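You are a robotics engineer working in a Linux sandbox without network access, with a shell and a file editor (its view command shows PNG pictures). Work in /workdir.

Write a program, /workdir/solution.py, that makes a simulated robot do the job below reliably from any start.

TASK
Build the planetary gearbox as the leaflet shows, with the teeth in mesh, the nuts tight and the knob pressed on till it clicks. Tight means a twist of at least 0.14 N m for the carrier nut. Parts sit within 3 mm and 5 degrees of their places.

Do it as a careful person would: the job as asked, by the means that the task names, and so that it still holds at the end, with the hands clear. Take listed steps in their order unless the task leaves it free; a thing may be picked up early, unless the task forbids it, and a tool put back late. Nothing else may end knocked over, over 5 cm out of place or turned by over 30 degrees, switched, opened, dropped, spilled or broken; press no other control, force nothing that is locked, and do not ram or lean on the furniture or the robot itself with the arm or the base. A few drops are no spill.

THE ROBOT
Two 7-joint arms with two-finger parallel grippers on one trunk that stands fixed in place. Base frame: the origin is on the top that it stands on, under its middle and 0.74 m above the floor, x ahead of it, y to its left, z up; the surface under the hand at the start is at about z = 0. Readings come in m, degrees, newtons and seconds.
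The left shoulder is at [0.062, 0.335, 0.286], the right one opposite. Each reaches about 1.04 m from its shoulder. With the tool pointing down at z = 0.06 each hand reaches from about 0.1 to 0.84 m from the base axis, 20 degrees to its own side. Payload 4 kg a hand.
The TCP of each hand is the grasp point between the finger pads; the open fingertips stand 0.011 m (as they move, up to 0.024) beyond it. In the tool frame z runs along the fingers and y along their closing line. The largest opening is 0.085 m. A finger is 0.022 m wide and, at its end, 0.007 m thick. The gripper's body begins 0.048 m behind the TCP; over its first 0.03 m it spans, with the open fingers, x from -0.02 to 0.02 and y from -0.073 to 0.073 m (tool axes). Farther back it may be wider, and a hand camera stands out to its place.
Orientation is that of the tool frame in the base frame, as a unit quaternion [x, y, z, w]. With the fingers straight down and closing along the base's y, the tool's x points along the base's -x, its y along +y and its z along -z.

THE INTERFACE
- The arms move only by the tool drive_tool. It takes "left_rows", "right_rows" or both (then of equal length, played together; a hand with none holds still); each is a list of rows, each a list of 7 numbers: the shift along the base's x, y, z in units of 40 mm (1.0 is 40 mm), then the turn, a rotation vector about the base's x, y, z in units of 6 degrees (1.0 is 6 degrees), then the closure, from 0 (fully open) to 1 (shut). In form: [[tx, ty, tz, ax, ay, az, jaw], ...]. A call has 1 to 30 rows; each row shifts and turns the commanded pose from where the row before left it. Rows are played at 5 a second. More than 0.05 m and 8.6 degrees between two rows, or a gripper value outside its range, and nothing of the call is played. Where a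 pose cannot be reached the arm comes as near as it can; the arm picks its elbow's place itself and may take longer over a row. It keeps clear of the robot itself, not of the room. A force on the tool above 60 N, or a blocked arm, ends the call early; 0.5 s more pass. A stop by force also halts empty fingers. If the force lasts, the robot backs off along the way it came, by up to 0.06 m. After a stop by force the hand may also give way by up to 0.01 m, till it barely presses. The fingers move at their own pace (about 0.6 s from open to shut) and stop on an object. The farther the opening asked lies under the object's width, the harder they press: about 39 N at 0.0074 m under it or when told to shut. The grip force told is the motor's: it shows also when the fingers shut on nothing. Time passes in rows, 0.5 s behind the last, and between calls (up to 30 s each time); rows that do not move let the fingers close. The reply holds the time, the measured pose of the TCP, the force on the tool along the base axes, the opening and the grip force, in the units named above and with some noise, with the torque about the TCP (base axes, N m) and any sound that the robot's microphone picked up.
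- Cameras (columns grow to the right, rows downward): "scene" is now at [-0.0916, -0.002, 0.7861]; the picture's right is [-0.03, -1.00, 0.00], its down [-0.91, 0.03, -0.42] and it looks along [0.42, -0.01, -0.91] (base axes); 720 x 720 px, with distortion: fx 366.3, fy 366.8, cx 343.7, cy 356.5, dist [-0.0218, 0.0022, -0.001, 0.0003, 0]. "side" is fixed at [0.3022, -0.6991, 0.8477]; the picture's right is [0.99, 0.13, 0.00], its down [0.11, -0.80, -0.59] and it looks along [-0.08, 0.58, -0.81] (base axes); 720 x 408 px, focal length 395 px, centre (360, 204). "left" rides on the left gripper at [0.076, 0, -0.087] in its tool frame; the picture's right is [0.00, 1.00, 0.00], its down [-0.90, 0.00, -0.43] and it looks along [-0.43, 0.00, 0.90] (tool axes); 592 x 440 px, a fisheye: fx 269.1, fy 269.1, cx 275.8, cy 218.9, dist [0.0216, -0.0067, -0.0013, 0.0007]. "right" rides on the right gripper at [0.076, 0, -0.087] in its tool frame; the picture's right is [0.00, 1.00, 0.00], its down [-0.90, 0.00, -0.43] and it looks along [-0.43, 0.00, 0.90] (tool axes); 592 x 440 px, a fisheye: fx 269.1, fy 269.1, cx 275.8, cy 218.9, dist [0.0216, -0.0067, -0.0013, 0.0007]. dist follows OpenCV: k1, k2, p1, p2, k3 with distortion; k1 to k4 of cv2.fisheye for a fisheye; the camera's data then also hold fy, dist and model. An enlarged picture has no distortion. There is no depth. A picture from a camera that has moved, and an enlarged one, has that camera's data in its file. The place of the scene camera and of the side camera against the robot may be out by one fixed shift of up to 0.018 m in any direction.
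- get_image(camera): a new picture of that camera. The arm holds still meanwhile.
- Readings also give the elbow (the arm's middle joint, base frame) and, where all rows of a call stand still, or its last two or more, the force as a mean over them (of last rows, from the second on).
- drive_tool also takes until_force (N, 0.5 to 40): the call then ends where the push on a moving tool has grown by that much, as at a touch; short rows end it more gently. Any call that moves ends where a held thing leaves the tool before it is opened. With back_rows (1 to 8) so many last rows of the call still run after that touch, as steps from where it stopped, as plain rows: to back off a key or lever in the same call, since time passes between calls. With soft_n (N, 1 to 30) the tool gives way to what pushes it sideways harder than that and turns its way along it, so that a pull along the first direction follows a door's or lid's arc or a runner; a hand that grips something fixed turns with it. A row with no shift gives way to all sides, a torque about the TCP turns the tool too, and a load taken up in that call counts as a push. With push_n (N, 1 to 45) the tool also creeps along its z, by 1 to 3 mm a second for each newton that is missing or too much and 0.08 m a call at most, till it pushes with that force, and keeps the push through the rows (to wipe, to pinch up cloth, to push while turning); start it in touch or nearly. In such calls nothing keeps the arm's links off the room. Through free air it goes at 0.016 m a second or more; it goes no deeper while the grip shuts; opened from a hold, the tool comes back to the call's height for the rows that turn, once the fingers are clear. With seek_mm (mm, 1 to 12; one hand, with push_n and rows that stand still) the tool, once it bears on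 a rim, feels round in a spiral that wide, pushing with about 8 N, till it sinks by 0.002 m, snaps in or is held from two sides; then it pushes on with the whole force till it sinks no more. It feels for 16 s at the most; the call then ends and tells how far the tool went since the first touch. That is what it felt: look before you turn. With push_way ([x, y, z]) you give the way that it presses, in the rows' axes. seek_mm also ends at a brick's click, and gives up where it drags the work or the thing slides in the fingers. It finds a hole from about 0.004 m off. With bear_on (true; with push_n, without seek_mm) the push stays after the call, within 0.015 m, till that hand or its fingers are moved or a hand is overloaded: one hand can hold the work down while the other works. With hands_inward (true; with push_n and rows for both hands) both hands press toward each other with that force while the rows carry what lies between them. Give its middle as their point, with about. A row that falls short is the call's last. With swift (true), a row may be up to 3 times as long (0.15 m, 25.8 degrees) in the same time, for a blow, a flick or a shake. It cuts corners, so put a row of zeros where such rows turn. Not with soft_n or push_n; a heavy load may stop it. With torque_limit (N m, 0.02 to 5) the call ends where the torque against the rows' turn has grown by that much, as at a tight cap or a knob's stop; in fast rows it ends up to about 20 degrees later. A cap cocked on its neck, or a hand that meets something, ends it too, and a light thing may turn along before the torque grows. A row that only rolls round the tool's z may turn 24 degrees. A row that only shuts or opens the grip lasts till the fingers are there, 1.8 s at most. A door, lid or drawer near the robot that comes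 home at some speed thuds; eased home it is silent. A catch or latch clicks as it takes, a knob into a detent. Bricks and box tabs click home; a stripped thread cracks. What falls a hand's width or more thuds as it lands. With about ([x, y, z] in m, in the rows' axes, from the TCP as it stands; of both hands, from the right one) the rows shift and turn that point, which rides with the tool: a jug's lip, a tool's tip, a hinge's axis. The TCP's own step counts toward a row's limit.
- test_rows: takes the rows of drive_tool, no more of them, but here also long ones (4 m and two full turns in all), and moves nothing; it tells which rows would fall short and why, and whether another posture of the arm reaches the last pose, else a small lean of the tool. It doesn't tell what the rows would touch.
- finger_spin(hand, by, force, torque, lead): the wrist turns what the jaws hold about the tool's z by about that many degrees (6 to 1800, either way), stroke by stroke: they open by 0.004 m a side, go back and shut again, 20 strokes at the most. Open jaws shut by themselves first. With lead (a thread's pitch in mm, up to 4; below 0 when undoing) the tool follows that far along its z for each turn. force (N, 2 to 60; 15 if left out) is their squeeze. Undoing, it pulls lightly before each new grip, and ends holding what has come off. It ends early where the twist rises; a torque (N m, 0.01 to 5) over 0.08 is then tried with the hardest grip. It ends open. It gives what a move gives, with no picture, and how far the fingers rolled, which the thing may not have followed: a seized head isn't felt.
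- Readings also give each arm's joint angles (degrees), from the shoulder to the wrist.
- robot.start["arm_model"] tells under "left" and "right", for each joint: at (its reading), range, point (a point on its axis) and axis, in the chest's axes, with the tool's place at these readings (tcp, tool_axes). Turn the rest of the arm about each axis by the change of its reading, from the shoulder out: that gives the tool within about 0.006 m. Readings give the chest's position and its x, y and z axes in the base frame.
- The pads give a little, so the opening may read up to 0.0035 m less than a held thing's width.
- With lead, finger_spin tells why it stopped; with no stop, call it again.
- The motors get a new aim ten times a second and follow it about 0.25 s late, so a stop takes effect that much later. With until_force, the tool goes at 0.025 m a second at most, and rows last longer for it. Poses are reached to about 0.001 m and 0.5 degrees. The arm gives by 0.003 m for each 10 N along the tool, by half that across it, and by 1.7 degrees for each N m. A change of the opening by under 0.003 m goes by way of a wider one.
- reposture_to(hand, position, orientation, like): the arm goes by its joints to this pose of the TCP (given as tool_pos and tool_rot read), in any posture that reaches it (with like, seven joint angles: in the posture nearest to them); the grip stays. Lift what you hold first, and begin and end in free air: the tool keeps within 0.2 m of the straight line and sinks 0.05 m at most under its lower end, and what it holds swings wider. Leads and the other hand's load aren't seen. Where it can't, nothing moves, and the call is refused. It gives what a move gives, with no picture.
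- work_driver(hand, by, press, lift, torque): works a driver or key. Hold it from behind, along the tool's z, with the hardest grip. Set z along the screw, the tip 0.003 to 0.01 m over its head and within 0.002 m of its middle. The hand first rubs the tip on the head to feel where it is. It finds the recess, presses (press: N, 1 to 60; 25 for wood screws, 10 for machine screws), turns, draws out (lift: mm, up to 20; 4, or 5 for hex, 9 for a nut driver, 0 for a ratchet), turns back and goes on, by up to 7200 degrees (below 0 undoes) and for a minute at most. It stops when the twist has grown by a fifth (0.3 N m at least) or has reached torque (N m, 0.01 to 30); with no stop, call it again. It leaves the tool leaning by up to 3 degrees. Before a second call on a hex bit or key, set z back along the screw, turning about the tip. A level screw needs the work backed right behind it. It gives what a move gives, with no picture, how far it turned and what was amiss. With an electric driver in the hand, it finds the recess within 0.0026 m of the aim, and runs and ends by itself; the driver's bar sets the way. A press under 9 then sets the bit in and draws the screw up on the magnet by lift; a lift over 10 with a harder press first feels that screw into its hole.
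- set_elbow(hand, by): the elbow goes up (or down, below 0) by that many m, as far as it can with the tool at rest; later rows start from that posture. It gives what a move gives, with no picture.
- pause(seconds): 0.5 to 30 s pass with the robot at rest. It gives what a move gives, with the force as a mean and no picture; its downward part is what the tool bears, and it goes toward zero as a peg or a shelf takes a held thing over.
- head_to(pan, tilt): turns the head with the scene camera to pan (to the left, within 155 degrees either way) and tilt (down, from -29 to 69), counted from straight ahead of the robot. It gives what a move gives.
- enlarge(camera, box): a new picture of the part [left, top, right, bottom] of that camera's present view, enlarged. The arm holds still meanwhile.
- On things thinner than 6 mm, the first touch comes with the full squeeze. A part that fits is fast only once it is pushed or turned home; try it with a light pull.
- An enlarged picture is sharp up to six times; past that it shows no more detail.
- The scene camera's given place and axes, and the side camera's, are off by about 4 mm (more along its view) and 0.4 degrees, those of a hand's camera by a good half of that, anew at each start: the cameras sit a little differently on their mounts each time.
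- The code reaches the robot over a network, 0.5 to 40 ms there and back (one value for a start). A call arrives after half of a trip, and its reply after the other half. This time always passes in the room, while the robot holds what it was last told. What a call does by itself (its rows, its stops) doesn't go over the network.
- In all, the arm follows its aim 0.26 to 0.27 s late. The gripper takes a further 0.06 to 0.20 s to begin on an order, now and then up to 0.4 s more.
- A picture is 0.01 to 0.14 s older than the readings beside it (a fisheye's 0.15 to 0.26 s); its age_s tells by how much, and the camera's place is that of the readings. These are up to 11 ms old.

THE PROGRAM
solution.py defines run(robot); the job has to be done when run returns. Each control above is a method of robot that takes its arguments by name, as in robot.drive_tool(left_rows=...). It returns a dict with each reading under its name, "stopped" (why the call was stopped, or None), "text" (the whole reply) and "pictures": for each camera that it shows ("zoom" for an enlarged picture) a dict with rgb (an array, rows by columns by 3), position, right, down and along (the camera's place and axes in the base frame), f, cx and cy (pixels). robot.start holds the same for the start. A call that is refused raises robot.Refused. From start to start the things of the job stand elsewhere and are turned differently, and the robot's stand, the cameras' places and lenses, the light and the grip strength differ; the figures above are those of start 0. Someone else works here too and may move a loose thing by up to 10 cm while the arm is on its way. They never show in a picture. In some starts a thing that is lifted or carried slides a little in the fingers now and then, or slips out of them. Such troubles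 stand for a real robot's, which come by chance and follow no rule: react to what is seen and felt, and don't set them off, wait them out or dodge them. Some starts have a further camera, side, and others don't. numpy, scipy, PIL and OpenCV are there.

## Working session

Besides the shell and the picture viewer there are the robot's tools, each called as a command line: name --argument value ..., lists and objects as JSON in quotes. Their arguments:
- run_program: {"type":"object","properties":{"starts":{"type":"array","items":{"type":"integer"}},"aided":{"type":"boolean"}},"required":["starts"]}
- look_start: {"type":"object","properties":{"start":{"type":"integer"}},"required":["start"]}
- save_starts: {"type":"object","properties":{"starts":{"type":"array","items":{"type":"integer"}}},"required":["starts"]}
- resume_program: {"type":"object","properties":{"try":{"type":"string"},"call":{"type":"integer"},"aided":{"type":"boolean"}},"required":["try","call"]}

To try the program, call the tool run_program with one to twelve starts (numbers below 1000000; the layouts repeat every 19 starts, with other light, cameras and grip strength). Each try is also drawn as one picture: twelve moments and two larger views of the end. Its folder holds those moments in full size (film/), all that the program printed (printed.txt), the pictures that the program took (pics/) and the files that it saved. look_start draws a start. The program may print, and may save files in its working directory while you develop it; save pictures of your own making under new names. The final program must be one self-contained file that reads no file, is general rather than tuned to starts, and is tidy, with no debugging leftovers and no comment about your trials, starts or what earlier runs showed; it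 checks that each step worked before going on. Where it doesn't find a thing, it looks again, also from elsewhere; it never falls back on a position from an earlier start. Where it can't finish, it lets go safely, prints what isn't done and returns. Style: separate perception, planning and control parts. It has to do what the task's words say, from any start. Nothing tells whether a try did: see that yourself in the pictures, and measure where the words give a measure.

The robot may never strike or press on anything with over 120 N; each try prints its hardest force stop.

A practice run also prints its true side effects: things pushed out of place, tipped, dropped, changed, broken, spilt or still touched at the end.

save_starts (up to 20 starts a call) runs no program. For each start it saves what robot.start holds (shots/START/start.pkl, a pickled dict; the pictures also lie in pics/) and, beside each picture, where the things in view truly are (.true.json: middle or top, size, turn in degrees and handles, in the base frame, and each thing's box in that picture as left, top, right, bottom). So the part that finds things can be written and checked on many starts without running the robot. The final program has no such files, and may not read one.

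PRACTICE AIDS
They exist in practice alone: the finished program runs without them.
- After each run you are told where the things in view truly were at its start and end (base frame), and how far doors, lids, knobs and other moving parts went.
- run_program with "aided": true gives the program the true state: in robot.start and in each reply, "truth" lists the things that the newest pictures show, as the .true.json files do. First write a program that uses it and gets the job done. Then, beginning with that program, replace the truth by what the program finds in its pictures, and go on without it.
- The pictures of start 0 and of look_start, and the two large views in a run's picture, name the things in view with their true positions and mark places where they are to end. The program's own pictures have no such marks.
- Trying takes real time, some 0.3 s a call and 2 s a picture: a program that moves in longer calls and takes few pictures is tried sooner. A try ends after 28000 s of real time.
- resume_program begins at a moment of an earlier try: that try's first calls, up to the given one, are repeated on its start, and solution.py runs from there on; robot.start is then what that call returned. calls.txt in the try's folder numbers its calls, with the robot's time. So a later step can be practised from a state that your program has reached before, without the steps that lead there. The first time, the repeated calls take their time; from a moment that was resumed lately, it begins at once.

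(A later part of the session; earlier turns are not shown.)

```bash
cd /workdir; wc -l src/*.py dev/*.py; cat dev/build.sh; cat dev/trace.py
```

```text
   210 src/a_kit.py
   535 src/b_vision.py
   367 src/c_plan.py
   180 src/d_control.py
   379 src/e_job.py
    22 dev/e1.py
    23 dev/e10.py
    20 dev/e11.py
    18 dev/e12.py
    27 dev/e2.py
    31 dev/e3.py
    45 dev/e4.py
    29 dev/e5.py
    20 dev/e6.py
    15 dev/e7.py
    16 dev/e8.py
    25 dev/e9.py
     1 dev/first.py
    10 dev/ins.py
    38 dev/k0.py
    18 dev/ld.py
    67 dev/lib0.py
    14 dev/sheet.py
  1671 dev/sol.py
    28 dev/t0.py
    18 dev/t_fine.py
    13 dev/t_fit.py
    42 dev/t_plan.py
     6 dev/t_start.py
    37 dev/t_survey.py
    79 dev/trace.py
    48 dev/v0.py
    25 dev/x_settle.py
  4077 total
#!/bin/bash
# build.sh [extra files]: the clean program, or with development tails
cd /workdir; cat src/a_kit.py src/b_vision.py src/c_plan.py src/d_control.py $(ls src/e_job.py 2>/dev/null) > dev/sol.py; cat dev/sol.py "$@" > solution.py


# ---- development trace
import pickle, time, os, traceback, builtins
np.set_printoptions(suppress=True, linewidth=200)
_LOG = open('log.txt', 'w'); _S = {'n': 0, 'pic': 0, 't': 0, 'truth': None}
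def _log(*a): builtins.print(*a, file=_LOG, flush=True)
def print(*a): builtins.print(f"[{_S['t']:.0f}]", *a); _log('PRINT', *a)
def _mm(v, d=1): return np.round(np.asarray(v, float) * 1000, d).tolist()
def _nm(k): return k if isinstance(k, str) else k.name
_call0 = Link.call
def _call(self, control, **a):
    try: r = _call0(self, control, **a)
    except Setback as e: _log('  REFUSED', control, str(e)[:400]); raise
    _S['n'] += 1; _S['t'] = r.get('t', _S['t'])
    if r.get('truth'): _S['truth'] = r['truth']
    if control in ('get_image', 'enlarge'): _S['pic'] += 1; _log(f"  #{_S['n']} {control} {a}"); return r
    if control == 'pause': return r
    side = a.get('hand') or ('left' if 'left_rows' in a else 'right'); g = lambda k: r.get(side + '_' + k)
    rows = np.array(a.get(side + '_rows', [[0] * 7])); what = {k: v for k, v in a.items() if k in ('until_force', 'by', 'torque', 'push_n')}
    extra = [l[:150] for l in r['text'].split('\n') if l and not l.startswith(('left', 'right', 'chest', 'head', 't:', 'truth'))]
    _log(f"  #{_S['n']} t{r['t']} {control[:6]} {side[0]} n{len(rows)} d{_mm(rows[:, :3].sum(0) * .04)} r{np.round(rows[:, 5].sum() * 6, 1)} {what or ''} p{_mm(g('tool_pos'))} w{g('grip_width') * 1000:.1f} F{g('mean force') or g('contact_force')}",
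         f"q{np.round(g('joint angles')).astype(int).tolist()}" if control != 'drive_tool' else '', *extra)
    return r
Link.call = _call
def _draw(view, curves, name):
    im = view.picture['rgb'][..., ::-1].copy()
    for pts, col in curves:
        for u in view.project(pts):
            if abs(u).max() < 3000: cv2.circle(im, (int(round(u[0] * 8)), int(round(u[1] * 8))), 8, col, -1, cv2.LINE_AA, 3)
    cv2.imwrite(f"fit_{_S['n']:04d}_{name}.jpg", im, [cv2.IMWRITE_JPEG_QUALITY, 80])
def _keep(name, *a):
    pickle.dump(a, open(f"arg_{_S['n']:04d}_{name}.pkl", 'wb'))
def _th(t): return t and (_nm(t.kind), t.foot, t.yaw, t.lean)
def _vw(v): return ({k: (cv2.imencode('.png', x)[1] if k == 'rgb' else x) for k, x in v.picture.items()}, v.camera.error.copy(), v.camera.table)
def _things():
    t = _S['truth'] or []
    return t['things'] if isinstance(t, dict) else t
def _true(name, foot):
    tr = [t for t in _things() if name in t.get('name', '').split()[-1 if name in ('carrier', 'nut') else 0:][:2] and 'centre' in t and not (name == 'planet' and 'carrier' in t['name'])]
    return min(tr, key=lambda t: np.linalg.norm(np.array(t['centre']) - foot)) if tr else None
_part0 = locate_part
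def locate_part(view, guess, span, **k):
    t = time.process_time(); x = _part0(view, guess, span, **k); name = _nm(guess.kind).split()[0]
    _log(f"  FIT {name} span {span} guess {_mm(guess.foot)} ->", x and (_mm(x.foot - guess.foot, 2), 'yaw', round(float(x.yaw - guess.yaw), 1), 'lean', np.round(Rotation.from_matrix(x.lean).as_rotvec(degrees=True), 1).tolist()), _S.pop('support', ''), f'{time.process_time() - t:.1f}s')
    _S['fit'] = tr = _true(name, guess.foot)
    if tr: _log('    TRUE', _mm(np.array(tr['centre'][:2]) - guess.foot[:2], 1), 'z', _mm(np.array(tr['foot_top_z']) - guess.foot[2], 1), 'tilt', tr['tilt'], 'yaw', tr['yaw'])
    pts = on_circles(guess.kind.rims, 24)[0]
    _draw(view, [(x.place(pts), (255, 255, 0))] if x else [(guess.place(pts), (0, 0, 255))], name + ('' if x else '_FAIL'))
    _keep(name, _vw(view), _th(guess), span, {a: b for a, b in k.items() if a != 'shun'}, _th(x), _S['fit'])
    return x
_ref0 = refine_part
def refine_part(*a, **k):
    x = _ref0(*a, **k); _S['support'] = round(float(x[1]), 2); return x
_base0 = locate_base
def locate_base(views, guess, *a, **k):
    before = [_vw(v) for v in views]; x = _base0(views, guess, *a, **k)
    _log(f"  BASE {len(views)} {a}", x and (_mm(x.foot[:2], 2), round(float(x.yaw), 2), 'moved', _mm((x.foot - guess.foot)[:2], 2), round(float(x.yaw - guess.yaw), 2)), ('cam', _mm(views[0].camera.error, 2)) if k.get('calibrate') else '')
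    if not x or k.get('calibrate'):
        _draw(views[-1], [((x or guess).place(outline(.076, .076, 20)[0] + .0126 * UP), (255, 255, 0))], 'base' + ('' if x else '_FAIL')); _keep('base', before, _th(guess), a, k, _th(x))
    return x
def _wrap(cls, name, before=None, after=None):
    f = getattr(cls, name)
    def g(self, *a, **k):
        if before: _log(before(self, *a, **k))
        x = f(self, *a, **k)
        if after: _log(after(self, x, *a))
        return x
    setattr(cls, name, g)
def _st(s): return f"{s.side} f{s.facing:.0f} t{s.tilt} s{s.sign} c{s.cost:.1f}"
_wrap(Job, 'build', before=lambda j, seat: f"== {seat.name} t{_S['t']}", after=lambda j, x, seat: f"== DONE {seat.name}")
_wrap(Job, 'hover', before=lambda j, s, foot, *a: f" hover {s.part.name} {_st(s)} at {_mm(foot, 0)}")
_wrap(Scene, 'update', after=lambda s, x, o: '  SCENE ' + ' '.join(f"{_nm(t.kind)[:3]}({t.foot[0] * 1000:.0f},{t.foot[1] * 1000:.0f})" + '?' * t.doubt for t in [s.base, s.rack] + s.loose if t))
_run0 = run
def run(robot):
    t = time.time()
    try: _run0(robot)
    except Exception: _log(traceback.format_exc()); raise
    builtins.print('wall', round(time.time() - t), 'cpu', round(time.process_time()), 'MB', __import__('resource').getrusage(0).ru_maxrss >> 10)
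```

```bash
cd /workdir; cat src/a_kit.py src/b_vision.py
```

```text
"""Builds the planetary gearbox that the leaflet shows.

The file runs from the kit's measures over perception and planning to control.
Lengths are in m and angles in degrees, in the base frame unless said otherwise.
"""
import re
from contextlib import contextmanager
from dataclasses import dataclass, field
from functools import cache, cached_property, partial
from itertools import islice

import cv2
import numpy as np
from scipy.ndimage import gaussian_filter1d
from scipy.optimize import least_squares
from scipy.sparse.csgraph import dijkstra
from scipy.spatial.transform import Rotation

MM = 0.001
UP = np.array([0.0, 0.0, 1.0])


class Setback(Exception):
    """A step went wrong in a way that another attempt may mend."""


# ======================================================================
# Geometry
# ======================================================================

def unit(angle):
    """The level unit vector with this heading."""
    a = np.radians(angle)
    return np.stack([np.cos(a), np.sin(a), np.zeros_like(a)], -1)


def heading_of(vector):
    return np.degrees(np.arctan2(vector[..., 1], vector[..., 0]))


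def nearest(angle, to, period=360):
    """The angle, shifted by whole periods to lie nearest to another."""
    return to + (angle - to + period / 2) % period - period / 2


def spin(axis, angle):
    """Rotation matrices about a unit axis."""
    x, y, z = axis
    k = np.array([[0, -z, y], [z, 0, -x], [-y, x, 0]])
    a = np.radians(angle)[..., None, None]
    return np.eye(3) + np.sin(a) * k + (1 - np.cos(a)) * (k @ k)


def rotation_between(first, second):
    """The rotation vector, in degrees, that takes one set of axes to another."""
    return Rotation.from_matrix(second @ np.swapaxes(first, -1, -2)).as_rotvec(degrees=True)


def level_distance(a, b):
    return np.linalg.norm(np.asarray(a)[..., :2] - np.asarray(b)[..., :2], axis=-1)


# ======================================================================
# The kit
# ======================================================================

PLATE_HALF, PLATE_TOP, PLATE_BEVEL = 76 * MM, 14 * MM, 1.4 * MM
PIN_CIRCLE = 36 * MM
PIN_ANGLES = (0, 120, 240)
RACK_HALF, RACK_PITCH, PEG_TOP = (110 * MM, 20 * MM), 44 * MM, 12 * MM


def circles(*rows):
    """Level circles (x, y, radius, z), from mm."""
    return np.array(rows, float) * MM


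def around(distance, radius, z, count=3):
    """Rows for circles() that stand evenly round the axis."""
    return [(*distance * unit(a)[:2], radius, z) for a in np.arange(count) * 360 / count]


@dataclass(frozen=True, eq=False)
class Part:
    """A part of the kit, upright, with the origin in the middle of its foot."""
    name: str
    count: int
    colour: str
    rims: np.ndarray      # circular edges that show from above
    paint: np.ndarray     # circles that lie on faces of its colour
    solids: np.ndarray    # upright cylinders that make up its bulk, by their top circles
    width: float          # between the pads
    tips: float           # height of the fingertips over its foot
    ledge: float = 0.0    # height that the fingers have to stay above
    offset: float = 0.0   # from its axis to the TCP, along the closing line
    period: float = 0.0   # turn after which it looks the same, if it isn't round
    twist: float = 0.0    # turn to and fro that helps it onto its seat

    @property
    def radius(self):
        return (np.hypot(self.solids[:, 0], self.solids[:, 1]) + self.solids[:, 2]).max()


RING = Part('ring gear', 1, 'blue',
            rims=circles((0, 0, 65.75, 14.5), (0, 0, 57.5, 15)),
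            paint=circles((0, 0, 62, 15)),
            solids=circles(*around(58.5, 7.5, 15, 40)),
            width=14.8 * MM, tips=6 * MM, offset=58.5 * MM)
BEARING = Part('bearing', 5, 'dark',
               rims=circles((0, 0, 6.29, 7), (0, 0, 9.07, 7)),
               paint=circles((0, 0, 7.7, 7)),
               solids=circles((0, 0, 11, 7)),
               width=22 * MM, tips=2 * MM)
SUN = Part('sun gear', 1, 'yellow',
           rims=circles((0, 0, 13.45, 22), (0, 0, 2.55, 48)),
           paint=circles((0, 0, 11.5, 22), (0, 0, 9, 22)),
           solids=circles((0, 0, 20.5, 11), (0, 0, 14, 22), (0, 0, 4, 48)),
           width=28 * MM, tips=13.5 * MM, ledge=11 * MM)
PLANET = Part('planet gear', 3, 'orange',
              rims=circles((0, 0, 13.66, 22), (0, 0, 5.07, 22), (0, 0, 4.5, 21.2)),
              paint=circles((0, 0, 12, 22), (0, 0, 7, 22)),
              solids=circles((0, 0, 20.5, 11), (0, 0, 14, 22)),
              width=28 * MM, tips=14.5 * MM, ledge=11 * MM, twist=14)
CARRIER = Part('carrier', 1, 'green',
               rims=circles((0, 0, 14.9, 10.4), (0, 0, 11.9, 11), (0, 0, 11.25, 9.4), *around(36, 2.8, 7)),
               paint=circles((0, 0, 13.4, 11), *around(36, 5.5, 7), *around(23, 4, 7)),
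               solids=circles((0, 0, 15, 11), *around(22, 8, 7), *around(36, 8.3, 7)),
               width=59.5 * MM, tips=1.5 * MM, offset=14.6 * MM, period=120, twist=1.2)
NUT = Part('nut', 3, 'dark',
           rims=circles((0, 0, 4.3, 14), (0, 0, 2.67, 14)),
           paint=circles((0, 0, 5.5, 14), (0, 0, 8, 14)),
           solids=circles((0, 0, 10, 14.4)),
           width=19.5 * MM, tips=6.5 * MM)
KNOB = Part('knob', 1, 'red',
            rims=circles((0, 0, 15.85, 15.5), (0, 0, 12.9, 17.7)),
            paint=circles((0, 0, 14, 17), (0, 0, 8, 18)),
            solids=circles((0, 0, 18, 11), (0, 0, 16, 18)),
            width=32 * MM, tips=10 * MM, ledge=8.5 * MM)
PARTS = (RING, BEARING, SUN, PLANET, CARRIER, NUT, KNOB)

BASE_SOLIDS = circles(*[(x, y, 11, 14) for x in np.linspace(-67, 67, 11) for y in np.linspace(-67, 67, 11)],
                      *around(68.7, 2.5, 18, 90), (0, 0, 4, 22), *around(36, 4, 60))
RACK_SOLIDS = circles(*[(x, 0, 22, 6) for x in np.linspace(-92, 92, 11)],
                      *[(x, 0, 6, 21) for x in np.arange(-2, 3) * 44])


@dataclass(frozen=True, eq=False)
class Seat:
    """Where a part belongs on the base. Heights are those of its foot."""
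    name: str
    part: Part
    pin: object           # the pin's angle on the base, or None for the middle
    entry: float          # where it meets the top of what it goes onto
    release: float        # how far the fingers can guide it
    height: float         # where it ends
    lines: tuple          # headings of the closing line, from the pin's, that keep the fingers clear

    def foot(self, base, height):
        offset = np.zeros(3) if self.pin is None else PIN_CIRCLE * unit(base.yaw + self.pin)
        return base.foot + offset + height * UP

    def holds(self, thing, base, over=2.6 * MM):
        """Whether a part is on this seat, and at most so far over its final height."""
        return level_distance(thing.foot, self.foot(base, 0)) < 1.6 * MM and thing.foot[2] < self.height + over


def on_pins(name, part, entry, release, height):
    return [Seat(f'{name} on pin {k + 1}', part, pin, entry * MM, release * MM, height * MM, (90,))
            for k, pin in enumerate(PIN_ANGLES)]


def in_middle(name, part, entry, release, height, line=90):
    return [Seat(name, part, None, entry * MM, release * MM, height * MM, tuple(line + pin for pin in PIN_ANGLES))]


LEAFLET = (in_middle('ring gear in the rim', RING, 18, 14, 14, line=60)
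           + in_middle('bearing on the stub', BEARING, 22, 15.5, 15)
           + on_pins('bearing', BEARING, 60, 28.5, 15)
           + in_middle('sun gear on its bearing', SUN, 22, 15.5, 15)
           + on_pins('planet gear', PLANET, 60, 15.5, 15)
           + in_middle('carrier on the pins', CARRIER, 60, 39.5, 39, line=0)
           + on_pins('nut', NUT, 60, 51.5, 46)
           + in_middle('bearing in the carrier', BEARING, 63, 49, 44.5)
           + in_middle('knob on the shaft', KNOB, 63, 52, 52))


@dataclass(eq=False)
class Thing:
    """Something seen on the table: a part, the base or the rack."""
    kind: object                  # a Part, 'base' or 'rack'
    foot: np.ndarray
    yaw: float = 0.0
    exact: bool = False           # measured close up
    lean: np.ndarray = field(default_factory=lambda: np.eye(3))
    doubt: int = 0                # grows when it isn't found where it should be

    def place(self, points):
        """Points of its own frame in the base frame."""
        return self.foot + points @ (self.lean @ spin(UP, np.float64(self.yaw))).T

    def solids(self):
        """Its bulk as upright cylinders (x, y, radius, top)."""
        if self.kind is CARRIER and not self.exact:
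            own = circles((0, 0, 45, 11))
        elif isinstance(self.kind, Part):
            own = self.kind.solids
        else:
            own = BASE_SOLIDS if self.kind == 'base' else RACK_SOLIDS
        tops = self.place(own[:, [0, 1, 3]])
        return np.column_stack([tops[:, :2], own[:, 2], tops[:, 2]])


# ======================================================================
# Perception: cameras and colours
# ======================================================================

# Log ratios red/green and blue/green, less those of the table top.
HUES = {'table': (0, 0), 'grey': (0.15, 0.15), 'blue': (-0.2, 0.5), 'yellow': (0.27, -0.85),
        'orange': (0.68, -0.45), 'red': (1.08, 0.03), 'green': (-0.48, -0.26)}
LABELS = {name: k for k, name in enumerate([*HUES, 'dark', 'unseen'])}
GLARE = np.log(235)


def remap(image, pixels, outside=np.nan):
    """Samples a float image at pixels of any shape."""
    flat = pixels.reshape(-1, 2).astype(np.float32)
    grid = np.resize(flat, (len(flat) // 1000 + 1, 1000, 2))
    values = cv2.remap(image, grid, None, cv2.INTER_LINEAR, borderValue=[outside] * 4)
    return values.reshape(-1, *image.shape[2:])[:len(flat)].reshape(pixels.shape[:-1] + image.shape[2:])


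def chroma(log):
    return np.stack([log[..., 0] - log[..., 1], log[..., 2] - log[..., 1]], -1)


class Camera:
    """What has been learnt about a camera: its error on the mount and how it renders the table's colour."""

    def __init__(self):
        self.error = np.zeros(6)      # shift (m) and turn (rad) in its own axes
        self.shift = np.zeros(3)      # shift in the base frame
        self.table = None
        self.calibrated = False


class View:
    """A picture with its geometry."""

    def __init__(self, picture, camera):
        self.picture, self.camera = picture, camera
        u, _, vt = np.linalg.svd(np.array([picture['right'], picture['down'], picture['along']]).T)
        self.given_axes = u @ vt
        self.given_origin = np.array(picture['position'], float)

    def frame(self, error=None):
        error = self.camera.error if error is None else error
        origin = self.given_origin + self.given_axes @ error[:3] + self.camera.shift
        return origin, self.given_axes @ Rotation.from_rotvec(error[3:]).as_matrix()

    @property
    def origin(self):
        return self.frame()[0]

    def project(self, points, error=None):
        """Pixels of points; far outside the picture for those behind the camera."""
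        origin, axes = self.frame(error)
        local = (points - origin) @ axes
        depth = np.maximum(local[..., 2], 1e-6)
        x, y = local[..., 0] / depth, local[..., 1] / depth
        picture = self.picture
        if picture.get('model') == 'fisheye':
            k, r = picture['dist'], np.hypot(x, y) + 1e-12
            t = np.arctan(r)
            gain = np.where(t < 1.05, t * (1 + k[0] * t**2 + k[1] * t**4 + k[2] * t**6 + k[3] * t**8) / r, 100)
            x, y = x * gain, y * gain
        elif 'dist' in picture:
            k1, k2, p1, p2, k3 = picture['dist']
            s = np.minimum(x * x + y * y, 4)
            gain = 1 + k1 * s + k2 * s**2 + k3 * s**3
            x, y = x * gain + 2 * p1 * x * y + p2 * (s + 2 * x * x), y * gain + p1 * (s + 2 * y * y) + 2 * p2 * x * y
        pixels = np.stack([picture['cx'] + picture['f'] * x, picture['cy'] + picture.get('fy', picture['f']) * y], -1)
        return np.clip(pixels - 0.5, -1e4, 1e4)

    def sample(self, image, points, outside=np.nan):
        return remap(image, self.project(points), outside)

    def scale(self, point):
        """Pixels per m at a point."""
        return self.picture['f'] / np.linalg.norm(point - self.origin)

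    @cached_property
    def log(self):
        return np.log(cv2.GaussianBlur(self.picture['rgb'].astype(np.float32), (0, 0), 0.6) + 8)

    def learn_table_colour(self, points):
        """Takes the commonest light colour at these points for the table's."""
        log = self.sample(self.log, points).reshape(-1, 3)
        log = log[log[:, 1] > 4.2]
        if len(log) < 300:
            raise Setback('the table is not in view')
        hue = chroma(log)
        alike = np.linalg.norm(hue[::len(hue) // 200, None] - hue, axis=-1) < 0.04
        self.camera.table = np.median(log[alike[alike.sum(1).argmax()]], 0)

    def labels(self, log, light):
        """The colour class of each log colour, where the bare table has this log brightness."""
        hue = chroma(log - self.camera.table)
        shade = log.max(-1) - light
        nearest_hue = np.stack([np.linalg.norm(hue - h, axis=-1) for h in HUES.values()]).argmin(0)
        dull = (nearest_hue <= LABELS['grey']) | (shade < -1.5)
        cases = {'unseen': np.isnan(shade), 'grey': log.min(-1) > GLARE, 'dark': dull & (shade < -0.62)}
        return np.select(list(cases.values()), [LABELS[name] for name in cases], nearest_hue).astype(np.uint8)

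    def mask(self, colour):
        """Where the picture has a colour, as a float image."""
        if colour == 'dark':
            light = np.percentile(self.log.max(-1), 95)
            return (self.log.max(-1) < min(light, self.camera.table[1] + 0.2) - 0.55).astype(np.float32)
        way = np.subtract(HUES[colour], HUES['grey'])
        hue = chroma(self.log - self.camera.table) - HUES['grey']
        depth = hue @ way / np.linalg.norm(way)
        return ((depth > (0.42 if colour == 'green' else 0.28)) & (depth > 0.87 * np.linalg.norm(hue, axis=-1))).astype(np.float32)


# ======================================================================
# Perception: the table from afar
# ======================================================================

CELL = 2.5 * MM
MAP = np.stack(np.meshgrid(np.arange(-0.5, 1.0, CELL), np.arange(-1.0, 1.0, CELL), [0.008], indexing='ij'), -1)[:, :, 0]
AHEAD = np.s_[240:380:2, 260:540:2]


def disc(radius):
    size = 2 * int(round(radius / CELL)) + 1
    return cv2.getStructuringElement(cv2.MORPH_ELLIPSE, (size, size))


def cell_of(point):
    index = np.round((np.asarray(point)[:2] - MAP[0, 0, :2]) / CELL).astype(int)
    return tuple(np.clip(index, 0, np.array(MAP.shape[:2]) - 1))


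def hidden_by(spheres, origin):
    """The map cells that these spheres (x, y, z, radius) hide from a point."""
    rays = (MAP[::3, ::3] - origin).astype(np.float32)
    rays /= np.linalg.norm(rays, axis=-1, keepdims=True)
    hidden = np.zeros(rays.shape[:2], bool)
    for centre, radius in zip((spheres[:, :3] - origin).astype(np.float32), spheres[:, 3]):
< truncated lines 350-459 >
...]**2).sum(1), rcond=None)[0][:2], 0)


def camera_shift(origin, seen, known):
    """The shift of a camera that takes the places it has seen to the known ones."""
    pairs = [(a.foot, b.foot) for a in seen for b in known
             if a.kind == b.kind and level_distance(a.foot, b.foot) < 0.035]
    if not pairs:
        return np.zeros(3)
    a, b = np.array(pairs).transpose(1, 0, 2)

    def misfit(shift):
        moved = origin + shift + (a - origin) * (origin[2] + shift[2]) / origin[2]
        return np.concatenate([(moved - b)[:, :2].ravel() / 0.003, shift / 0.015])

    return least_squares(misfit, np.zeros(3), loss='soft_l1').x


def read_room(overviews, shoulders):
    """The table's edges and the leaflet's foot, from where the table's colour shows."""
    table = np.any([overview.table for overview in overviews], 0).astype(np.uint8)
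    _, index, stats, _ = cv2.connectedComponentsWithStats(table)
    table = index == 1 + stats[1:, cv2.CC_STAT_AREA].argmax()
    centre, _, yaw = bounding_box(MAP[table])
    ahead = unit(nearest(yaw + 90, heading_of(centre), 180))
    across = np.cross(UP, ahead)
    edges = [(normal, (MAP[table] @ normal).max() + CELL) for normal in (ahead, -ahead, across, -across)]
    walls = []
    for normal, limit in edges:
        beyond = (abs(MAP @ normal - limit - 0.03) < 0.01) & (level_distance(MAP, centre) < 0.7)
        labels = np.concatenate([overview.labels[beyond & ~overview.masked] for overview in overviews])
        if (limit - shoulders @ normal).min() > 0.13 and np.sum(labels == LABELS['dark']) <= 0.2 * len(labels):
            walls.append((normal, limit))
    feet = []
    for place in np.arange(-edges[3][1] + 0.05, edges[2][1] - 0.05, 0.005):
        line = place * across + (edges[0][1] - np.arange(0.15, 0.36, CELL))[:, None] * ahead
        shows = [table[cell_of(point)] for point in line]
        if any(shows) and not shows[0]:
            feet.append(line[shows.index(True)] + 0.004 * ahead)
    return Room(edges, walls, longest_line(np.array(feet), heading_of(ahead)) if len(feet) > 30 else None)


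def longest_line(points, heading):
    """Middle, normal and half length of the line, about square to a heading, that most of the points lie on."""
    normals = unit(heading + np.arange(-20, 20.1, 0.5))
    depths = normals @ points.T
    near = abs(depths[:, :, None] - depths[:, None]) < 0.005
    turn, through = np.unravel_index(near.sum(-1).argmax(), depths.shape)
    normal, along = normals[turn], np.cross(UP, normals[turn])
    first, last = np.sort(points[near[turn, through]] @ along)[[0, -1]]
    return normal * depths[turn, through] + along * (first + last) / 2, normal, (last - first) / 2


# ======================================================================
# Perception: parts and base close up
# ======================================================================

def on_circles(rows, count):
    """Points on level circles, and the outward normals there."""
    normals = np.tile(unit(np.arange(count) * 360 / count), (len(rows), 1))
    rows = np.repeat(rows, count, 0)
    return rows[:, [0, 1, 3]] + normals * rows[:, 2:3], normals


class Matcher:
    """Scores places of a model by the edges and colours that a picture has there."""

    def __init__(self, view, near, blur):
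        self.view = view
        scale = view.scale(near)
        self.sigma = max(blur * scale, 0.7)
        smooth = cv2.GaussianBlur(view.log, (0, 0), self.sigma)
        gx, gy = (cv2.Sobel(smooth, cv2.CV_32F, *order, scale=self.sigma / 8) for order in ((1, 0), (0, 1)))
        xx, yy, xy = (gx * gx).sum(-1), (gy * gy).sum(-1), (gx * gy).sum(-1)
        self.edges = np.stack([xx - yy, 2 * xy], -1) / (xx + yy + 0.035**2)[..., None]

    def edge_score(self, points, normals, shifts):
        """For each shift, how well the picture's edges run along those of the model."""
        middle = points + shifts.mean(0)
        run = self.view.project(middle + np.cross(UP, normals) * MM) - self.view.project(middle)
        angle = 2 * np.arctan2(run[:, 0], -run[:, 1])
        found = self.view.sample(self.edges, points + shifts[:, None], 0)
        return np.maximum(found[..., 0] * np.cos(angle) + found[..., 1] * np.sin(angle), 0).mean(1)

    def part_score(self, thing, shifts, mask):
        (rims, normals), (paint, _) = on_circles(thing.kind.rims, 24), on_circles(thing.kind.paint, 12)
        painted = self.view.sample(mask, thing.place(paint) + shifts[:, None], 0).mean(1)
        scores = painted.copy()
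        worth = painted >= 0.6 * painted.max()
        scores[worth] += 2 * self.edge_score(thing.place(rims), thing.place(normals) - thing.foot, shifts[worth])
        return scores


def find_edges(view, image, points, normals, span, falling=False):
    """Looks along each normal for the clearest edge. Gives its pixel, the normal in pixels per m, and its strength."""
    steps = np.linspace(-span, span, 33)
    profile = view.sample(image, points[:, None] + steps[:, None] * normals[:, None])
    slope = gaussian_filter1d(profile, 1.3, axis=1, order=1, mode='nearest')
    strength = np.nan_to_num(-slope if falling else np.linalg.norm(slope, axis=-1))
    k = (strength * (1 - 0.5 * (steps / span)**2))[:, 1:-1].argmax(1) + 1
    a, b, c = (strength[np.arange(len(k)), k + d] for d in (-1, 0, 1))
    offset = steps[k] + (steps[1] - steps[0]) * np.clip(0.5 * (a - c) / np.minimum(a - 2 * b + c, -1e-9), -1, 1)
    run = view.project(points + np.cross(UP, normals) * MM) - view.project(points)
    across = run[:, ::-1] * [1, -1] / (np.linalg.norm(run, axis=1, keepdims=True) + 1e-9)
    return view.project(points + offset[:, None] * normals), across / view.scale(points.mean(0)), b * (b >= np.maximum(a, c))


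def refine_part(view, thing, slack, hinge):
    """Fits a part's rims to the picture. Gives the part and the share of the rims that found their edge.

    slack holds how far it may lie from the guess: along z (m), and turned about the hinge and across it (degrees).
    """
    points, normals = on_circles(thing.kind.rims, 60)
    top = UP * thing.kind.rims[0, 3]
    priors = np.array([0.01, 0.01, slack[0], slack[1], slack[2], 10 if thing.kind.period else 0.001])

    def posed(x):
        x = x * priors
        lean = Rotation.from_rotvec(x[3] * hinge + x[4] * np.cross(UP, hinge), degrees=True).as_matrix() @ thing.lean
        return Thing(thing.kind, thing.foot + x[:3] + (thing.lean - lean) @ top, thing.yaw + x[5], True, lean)

    x = np.zeros(6)
    wide = 2.5 if thing.kind is RING else 1
    for span in np.array([1.1, 0.8, 0.6]) * MM * wide:
        now = posed(x)
        pixels, across, strength = find_edges(view, view.log, now.place(points), now.place(normals) - now.foot, span)
        seen = strength > 0.12 * span / MM / 16

        def misfit(x):
            return ((view.project(posed(x).place(points)) - pixels) * across).sum(1)[seen] / (0.15 * MM * wide)

        def robust(x):
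            e = misfit(x)
            return np.concatenate([0.4 * np.sign(e) * np.sqrt(np.log1p(e * e)), x])

        x = least_squares(robust, x, diff_step=1e-4, x_scale=0.1, max_nfev=25).x
    return posed(x), (abs(misfit(x)) < 1.5).sum() / len(points)


def locate_part(view, guess, span, heights=(0,), slack=(0.3 * MM, 0.1, 0.1), hinge=unit(0), turn=0):
    """Searches for a part within span of the guess, at these heights over it and turned by up to turn.

    Gives None if the part isn't there.
    """
    part = guess.kind
    step = (1.2 if part in (RING, CARRIER) else 0.8) * MM
    matcher, mask = Matcher(view, guess.foot, 0.45 * step), view.mask(part.colour)
    line = np.arange(-int(span / step), int(span / step) + 1) * step
    best, best_score = None, -1
    for height in heights:
        shifts = np.stack(np.meshgrid(line, line, [height]), -1).reshape(-1, 3)
        for yaw in guess.yaw + np.arange(-turn, turn + 1, 2):
            scores = matcher.part_score(Thing(part, guess.foot, yaw, lean=guess.lean), shifts, mask)
            if scores.max() > best_score:
                best, best_score = Thing(part, guess.foot + shifts[scores.argmax()], yaw, lean=guess.lean), scores.max()
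    thing, support = refine_part(view, best, slack, hinge)
    painted = view.sample(mask, thing.place(on_circles(part.paint, 24)[0]), 0).mean()
    return thing if support > 0.25 and painted > 0.5 else None


def locate_on_seat(view, seat, base):
    """The part that sits on a seat or is stuck above it, or None."""
    seated = Thing(seat.part, seat.foot(base, seat.height), base.yaw, True)
    for heights in ([0], np.arange(0, seat.entry - seat.height + 3 * MM, 2 * MM)):
        thing = locate_part(view, seated, 0.003, heights)
        if thing:
            ray = thing.foot + thing.kind.rims[0, 3] * UP - view.origin
            thing.foot = thing.foot + ray * ((seated.foot - thing.foot)[:2] @ ray[:2]) / (ray[:2] @ ray[:2])
            if seat.holds(thing, base):
                break
    return thing


def greyness(view):
    """An image that is 1 on bare metal, 0 on the table and undefined on other colours."""
    log = cv2.GaussianBlur(view.log, (0, 0), 0.8) - view.camera.table.astype(np.float32)
    grey = np.array(HUES['grey'], np.float32)
    hue = chroma(log)
    share = hue @ grey / (grey @ grey)
    other = (np.linalg.norm(hue - np.clip(share, -0.5, 1.3)[..., None] * grey, axis=-1) > 0.2) | (log.max(-1) < -1.5)
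    return np.select([view.log.min(-1) > GLARE, other], [1, np.nan], np.clip(share, 0, 1)).astype(np.float32)


def locate_base(views, guess, spans=(4, 2, 1.5), calibrate=False):
    """Fits the outline of the base's plate, and with calibrate the camera's error too. None if it isn't there."""
    points, normals = outline(PLATE_HALF, PLATE_HALF, 50)
    points += (PLATE_TOP - PLATE_BEVEL) * UP
    camera = views[0].camera
    images = [greyness(view) for view in views]
    priors = np.array([0.03, 0.03, 10] + [0.003] * 3 + [0.007] * 3)
    start = camera.error

    def posed(x):
        x = x * priors[:len(x)]
        return Thing('base', guess.foot + [x[0], x[1], 0], guess.yaw + x[2], True), start + x[3:] if calibrate else start

    x = np.zeros(9 if calibrate else 3)
    for span in np.array(spans) * MM:
        base, camera.error = posed(x)
        border, outward = base.place(points), base.place(normals) - base.foot
        edges = []
        for view, image in zip(views, images):
            pixels, across, strength = find_edges(view, image, border, outward, span, falling=True)
            edges.append((view, pixels, across, strength > min(0.2 * span / MM / 16, 0.08)))

        def misfit(x):
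            base, error = posed(x)
            return np.concatenate([((view.project(base.place(points), error) - pixels) * across).sum(1)[seen]
                                   for view, pixels, across, seen in edges])

        def robust(x):
            e = misfit(x) / (span / 6)
            return np.concatenate([0.4 * np.sign(e) * np.sqrt(np.log1p(e * e)), x])

        x = least_squares(robust, x, diff_step=1e-4, x_scale=0.1, max_nfev=30).x
    sides = np.concatenate([np.flatnonzero(seen) // 50 for *_, seen in edges])[abs(misfit(x)) < 0.5 * MM]
    fitted = min(np.sum(sides % 2 == 0), np.sum(sides % 2 == 1)) >= 12 * len(views)
    base, camera.error = posed(x) if fitted else (None, start)
    return base


def turn_to_pins(views, base):
    """The base, turned by the quarter turns that put its pins where the pictures have them."""
    points, normals = on_circles(circles(*around(36, 5.9, 15), *around(36, 1.6, 60)), 24)
    matchers = [Matcher(view, base.foot, 0.4 * MM) for view in views]
    turned = [Thing('base', base.foot, base.yaw + 90 * k, True) for k in range(4)]
    return max(turned, key=lambda b: sum(m.edge_score(b.place(points), b.place(normals) - b.foot, np.zeros((1, 3)))[0]
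                                         for m in matchers))


# ======================================================================
# Perception: what is known of the table
# ======================================================================

class Scene:
    """The room, the base with what is built on it, and the things that lie about."""

    def __init__(self):
        self.room = Room()
        self.base = self.rack = None
        self.loose, self.built = [], []

    def solids(self, but=None):
        things = [thing for thing in (self.base, self.rack, *self.loose) if thing and thing is not but and thing.doubt < 2]
        things += [Thing(seat.part, seat.foot(self.base, seat.height), self.base.yaw, True) for seat in self.built]
        return np.vstack([thing.solids() for thing in things] + [np.zeros((0, 4))])

    def lying(self, part):
        return [thing for thing in self.loose if thing.kind is part]

    def missing(self):
        """The parts of which fewer are known than the kit has."""
        return [part for part in PARTS if sum(thing.doubt == 0 for thing in self.lying(part))
                + sum(seat.part is part for seat in self.built) < part.count]

    def update(self, overview):
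        seen = overview.things(self.room)
        for thing in seen:
            if thing.kind == 'base' and not (self.base and level_distance(self.base.foot, thing.foot) < 0.02):
                thing.yaw = nearest(thing.yaw, self.base.yaw, 90) if self.base else thing.yaw
                self.base = thing
            elif thing.kind == 'rack' and not (self.rack and level_distance(self.rack.foot, thing.foot) < 0.018):
                self.move_rack(thing)
        fixtures = np.vstack([thing.solids() for thing in (self.base, self.rack) if thing] + [np.zeros((0, 4))])
        seen = [thing for thing in seen if isinstance(thing.kind, Part)
                and (level_distance(fixtures, thing.foot) > fixtures[:, 2] + 0.004).all()]
        for thing in self.loose:
            near = [other for other in seen if other.kind is thing.kind and level_distance(other.foot, thing.foot) < 0.018]
            if near:
                seen.remove(near[0])
                thing.doubt = max(thing.doubt - 1, 0)
            elif thing.kind is not BEARING and thing.foot[2] < 0.005 and overview.clear[cell_of(thing.foot)]:
                thing.doubt += 1
        self.loose = [thing for thing in self.loose if thing.doubt < 3] + seen

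    def move_rack(self, rack):
        """Notes the rack's place, and that of the bearings on it."""
        pegs = np.array([(k * RACK_PITCH, 0, PEG_TOP) for k in range(-2, 3)])
        if self.rack:
            rack.yaw = nearest(rack.yaw, self.rack.yaw, 180)
            for thing in self.lying(BEARING):
                distances = np.linalg.norm(self.rack.place(pegs) - thing.foot, axis=1)
                if distances.min() < 0.02:
                    thing.foot, thing.exact, thing.doubt = rack.place(pegs)[distances.argmin()], False, 0
        else:
            self.loose += [Thing(BEARING, foot) for foot in rack.place(pegs)]
        self.rack = rack
```

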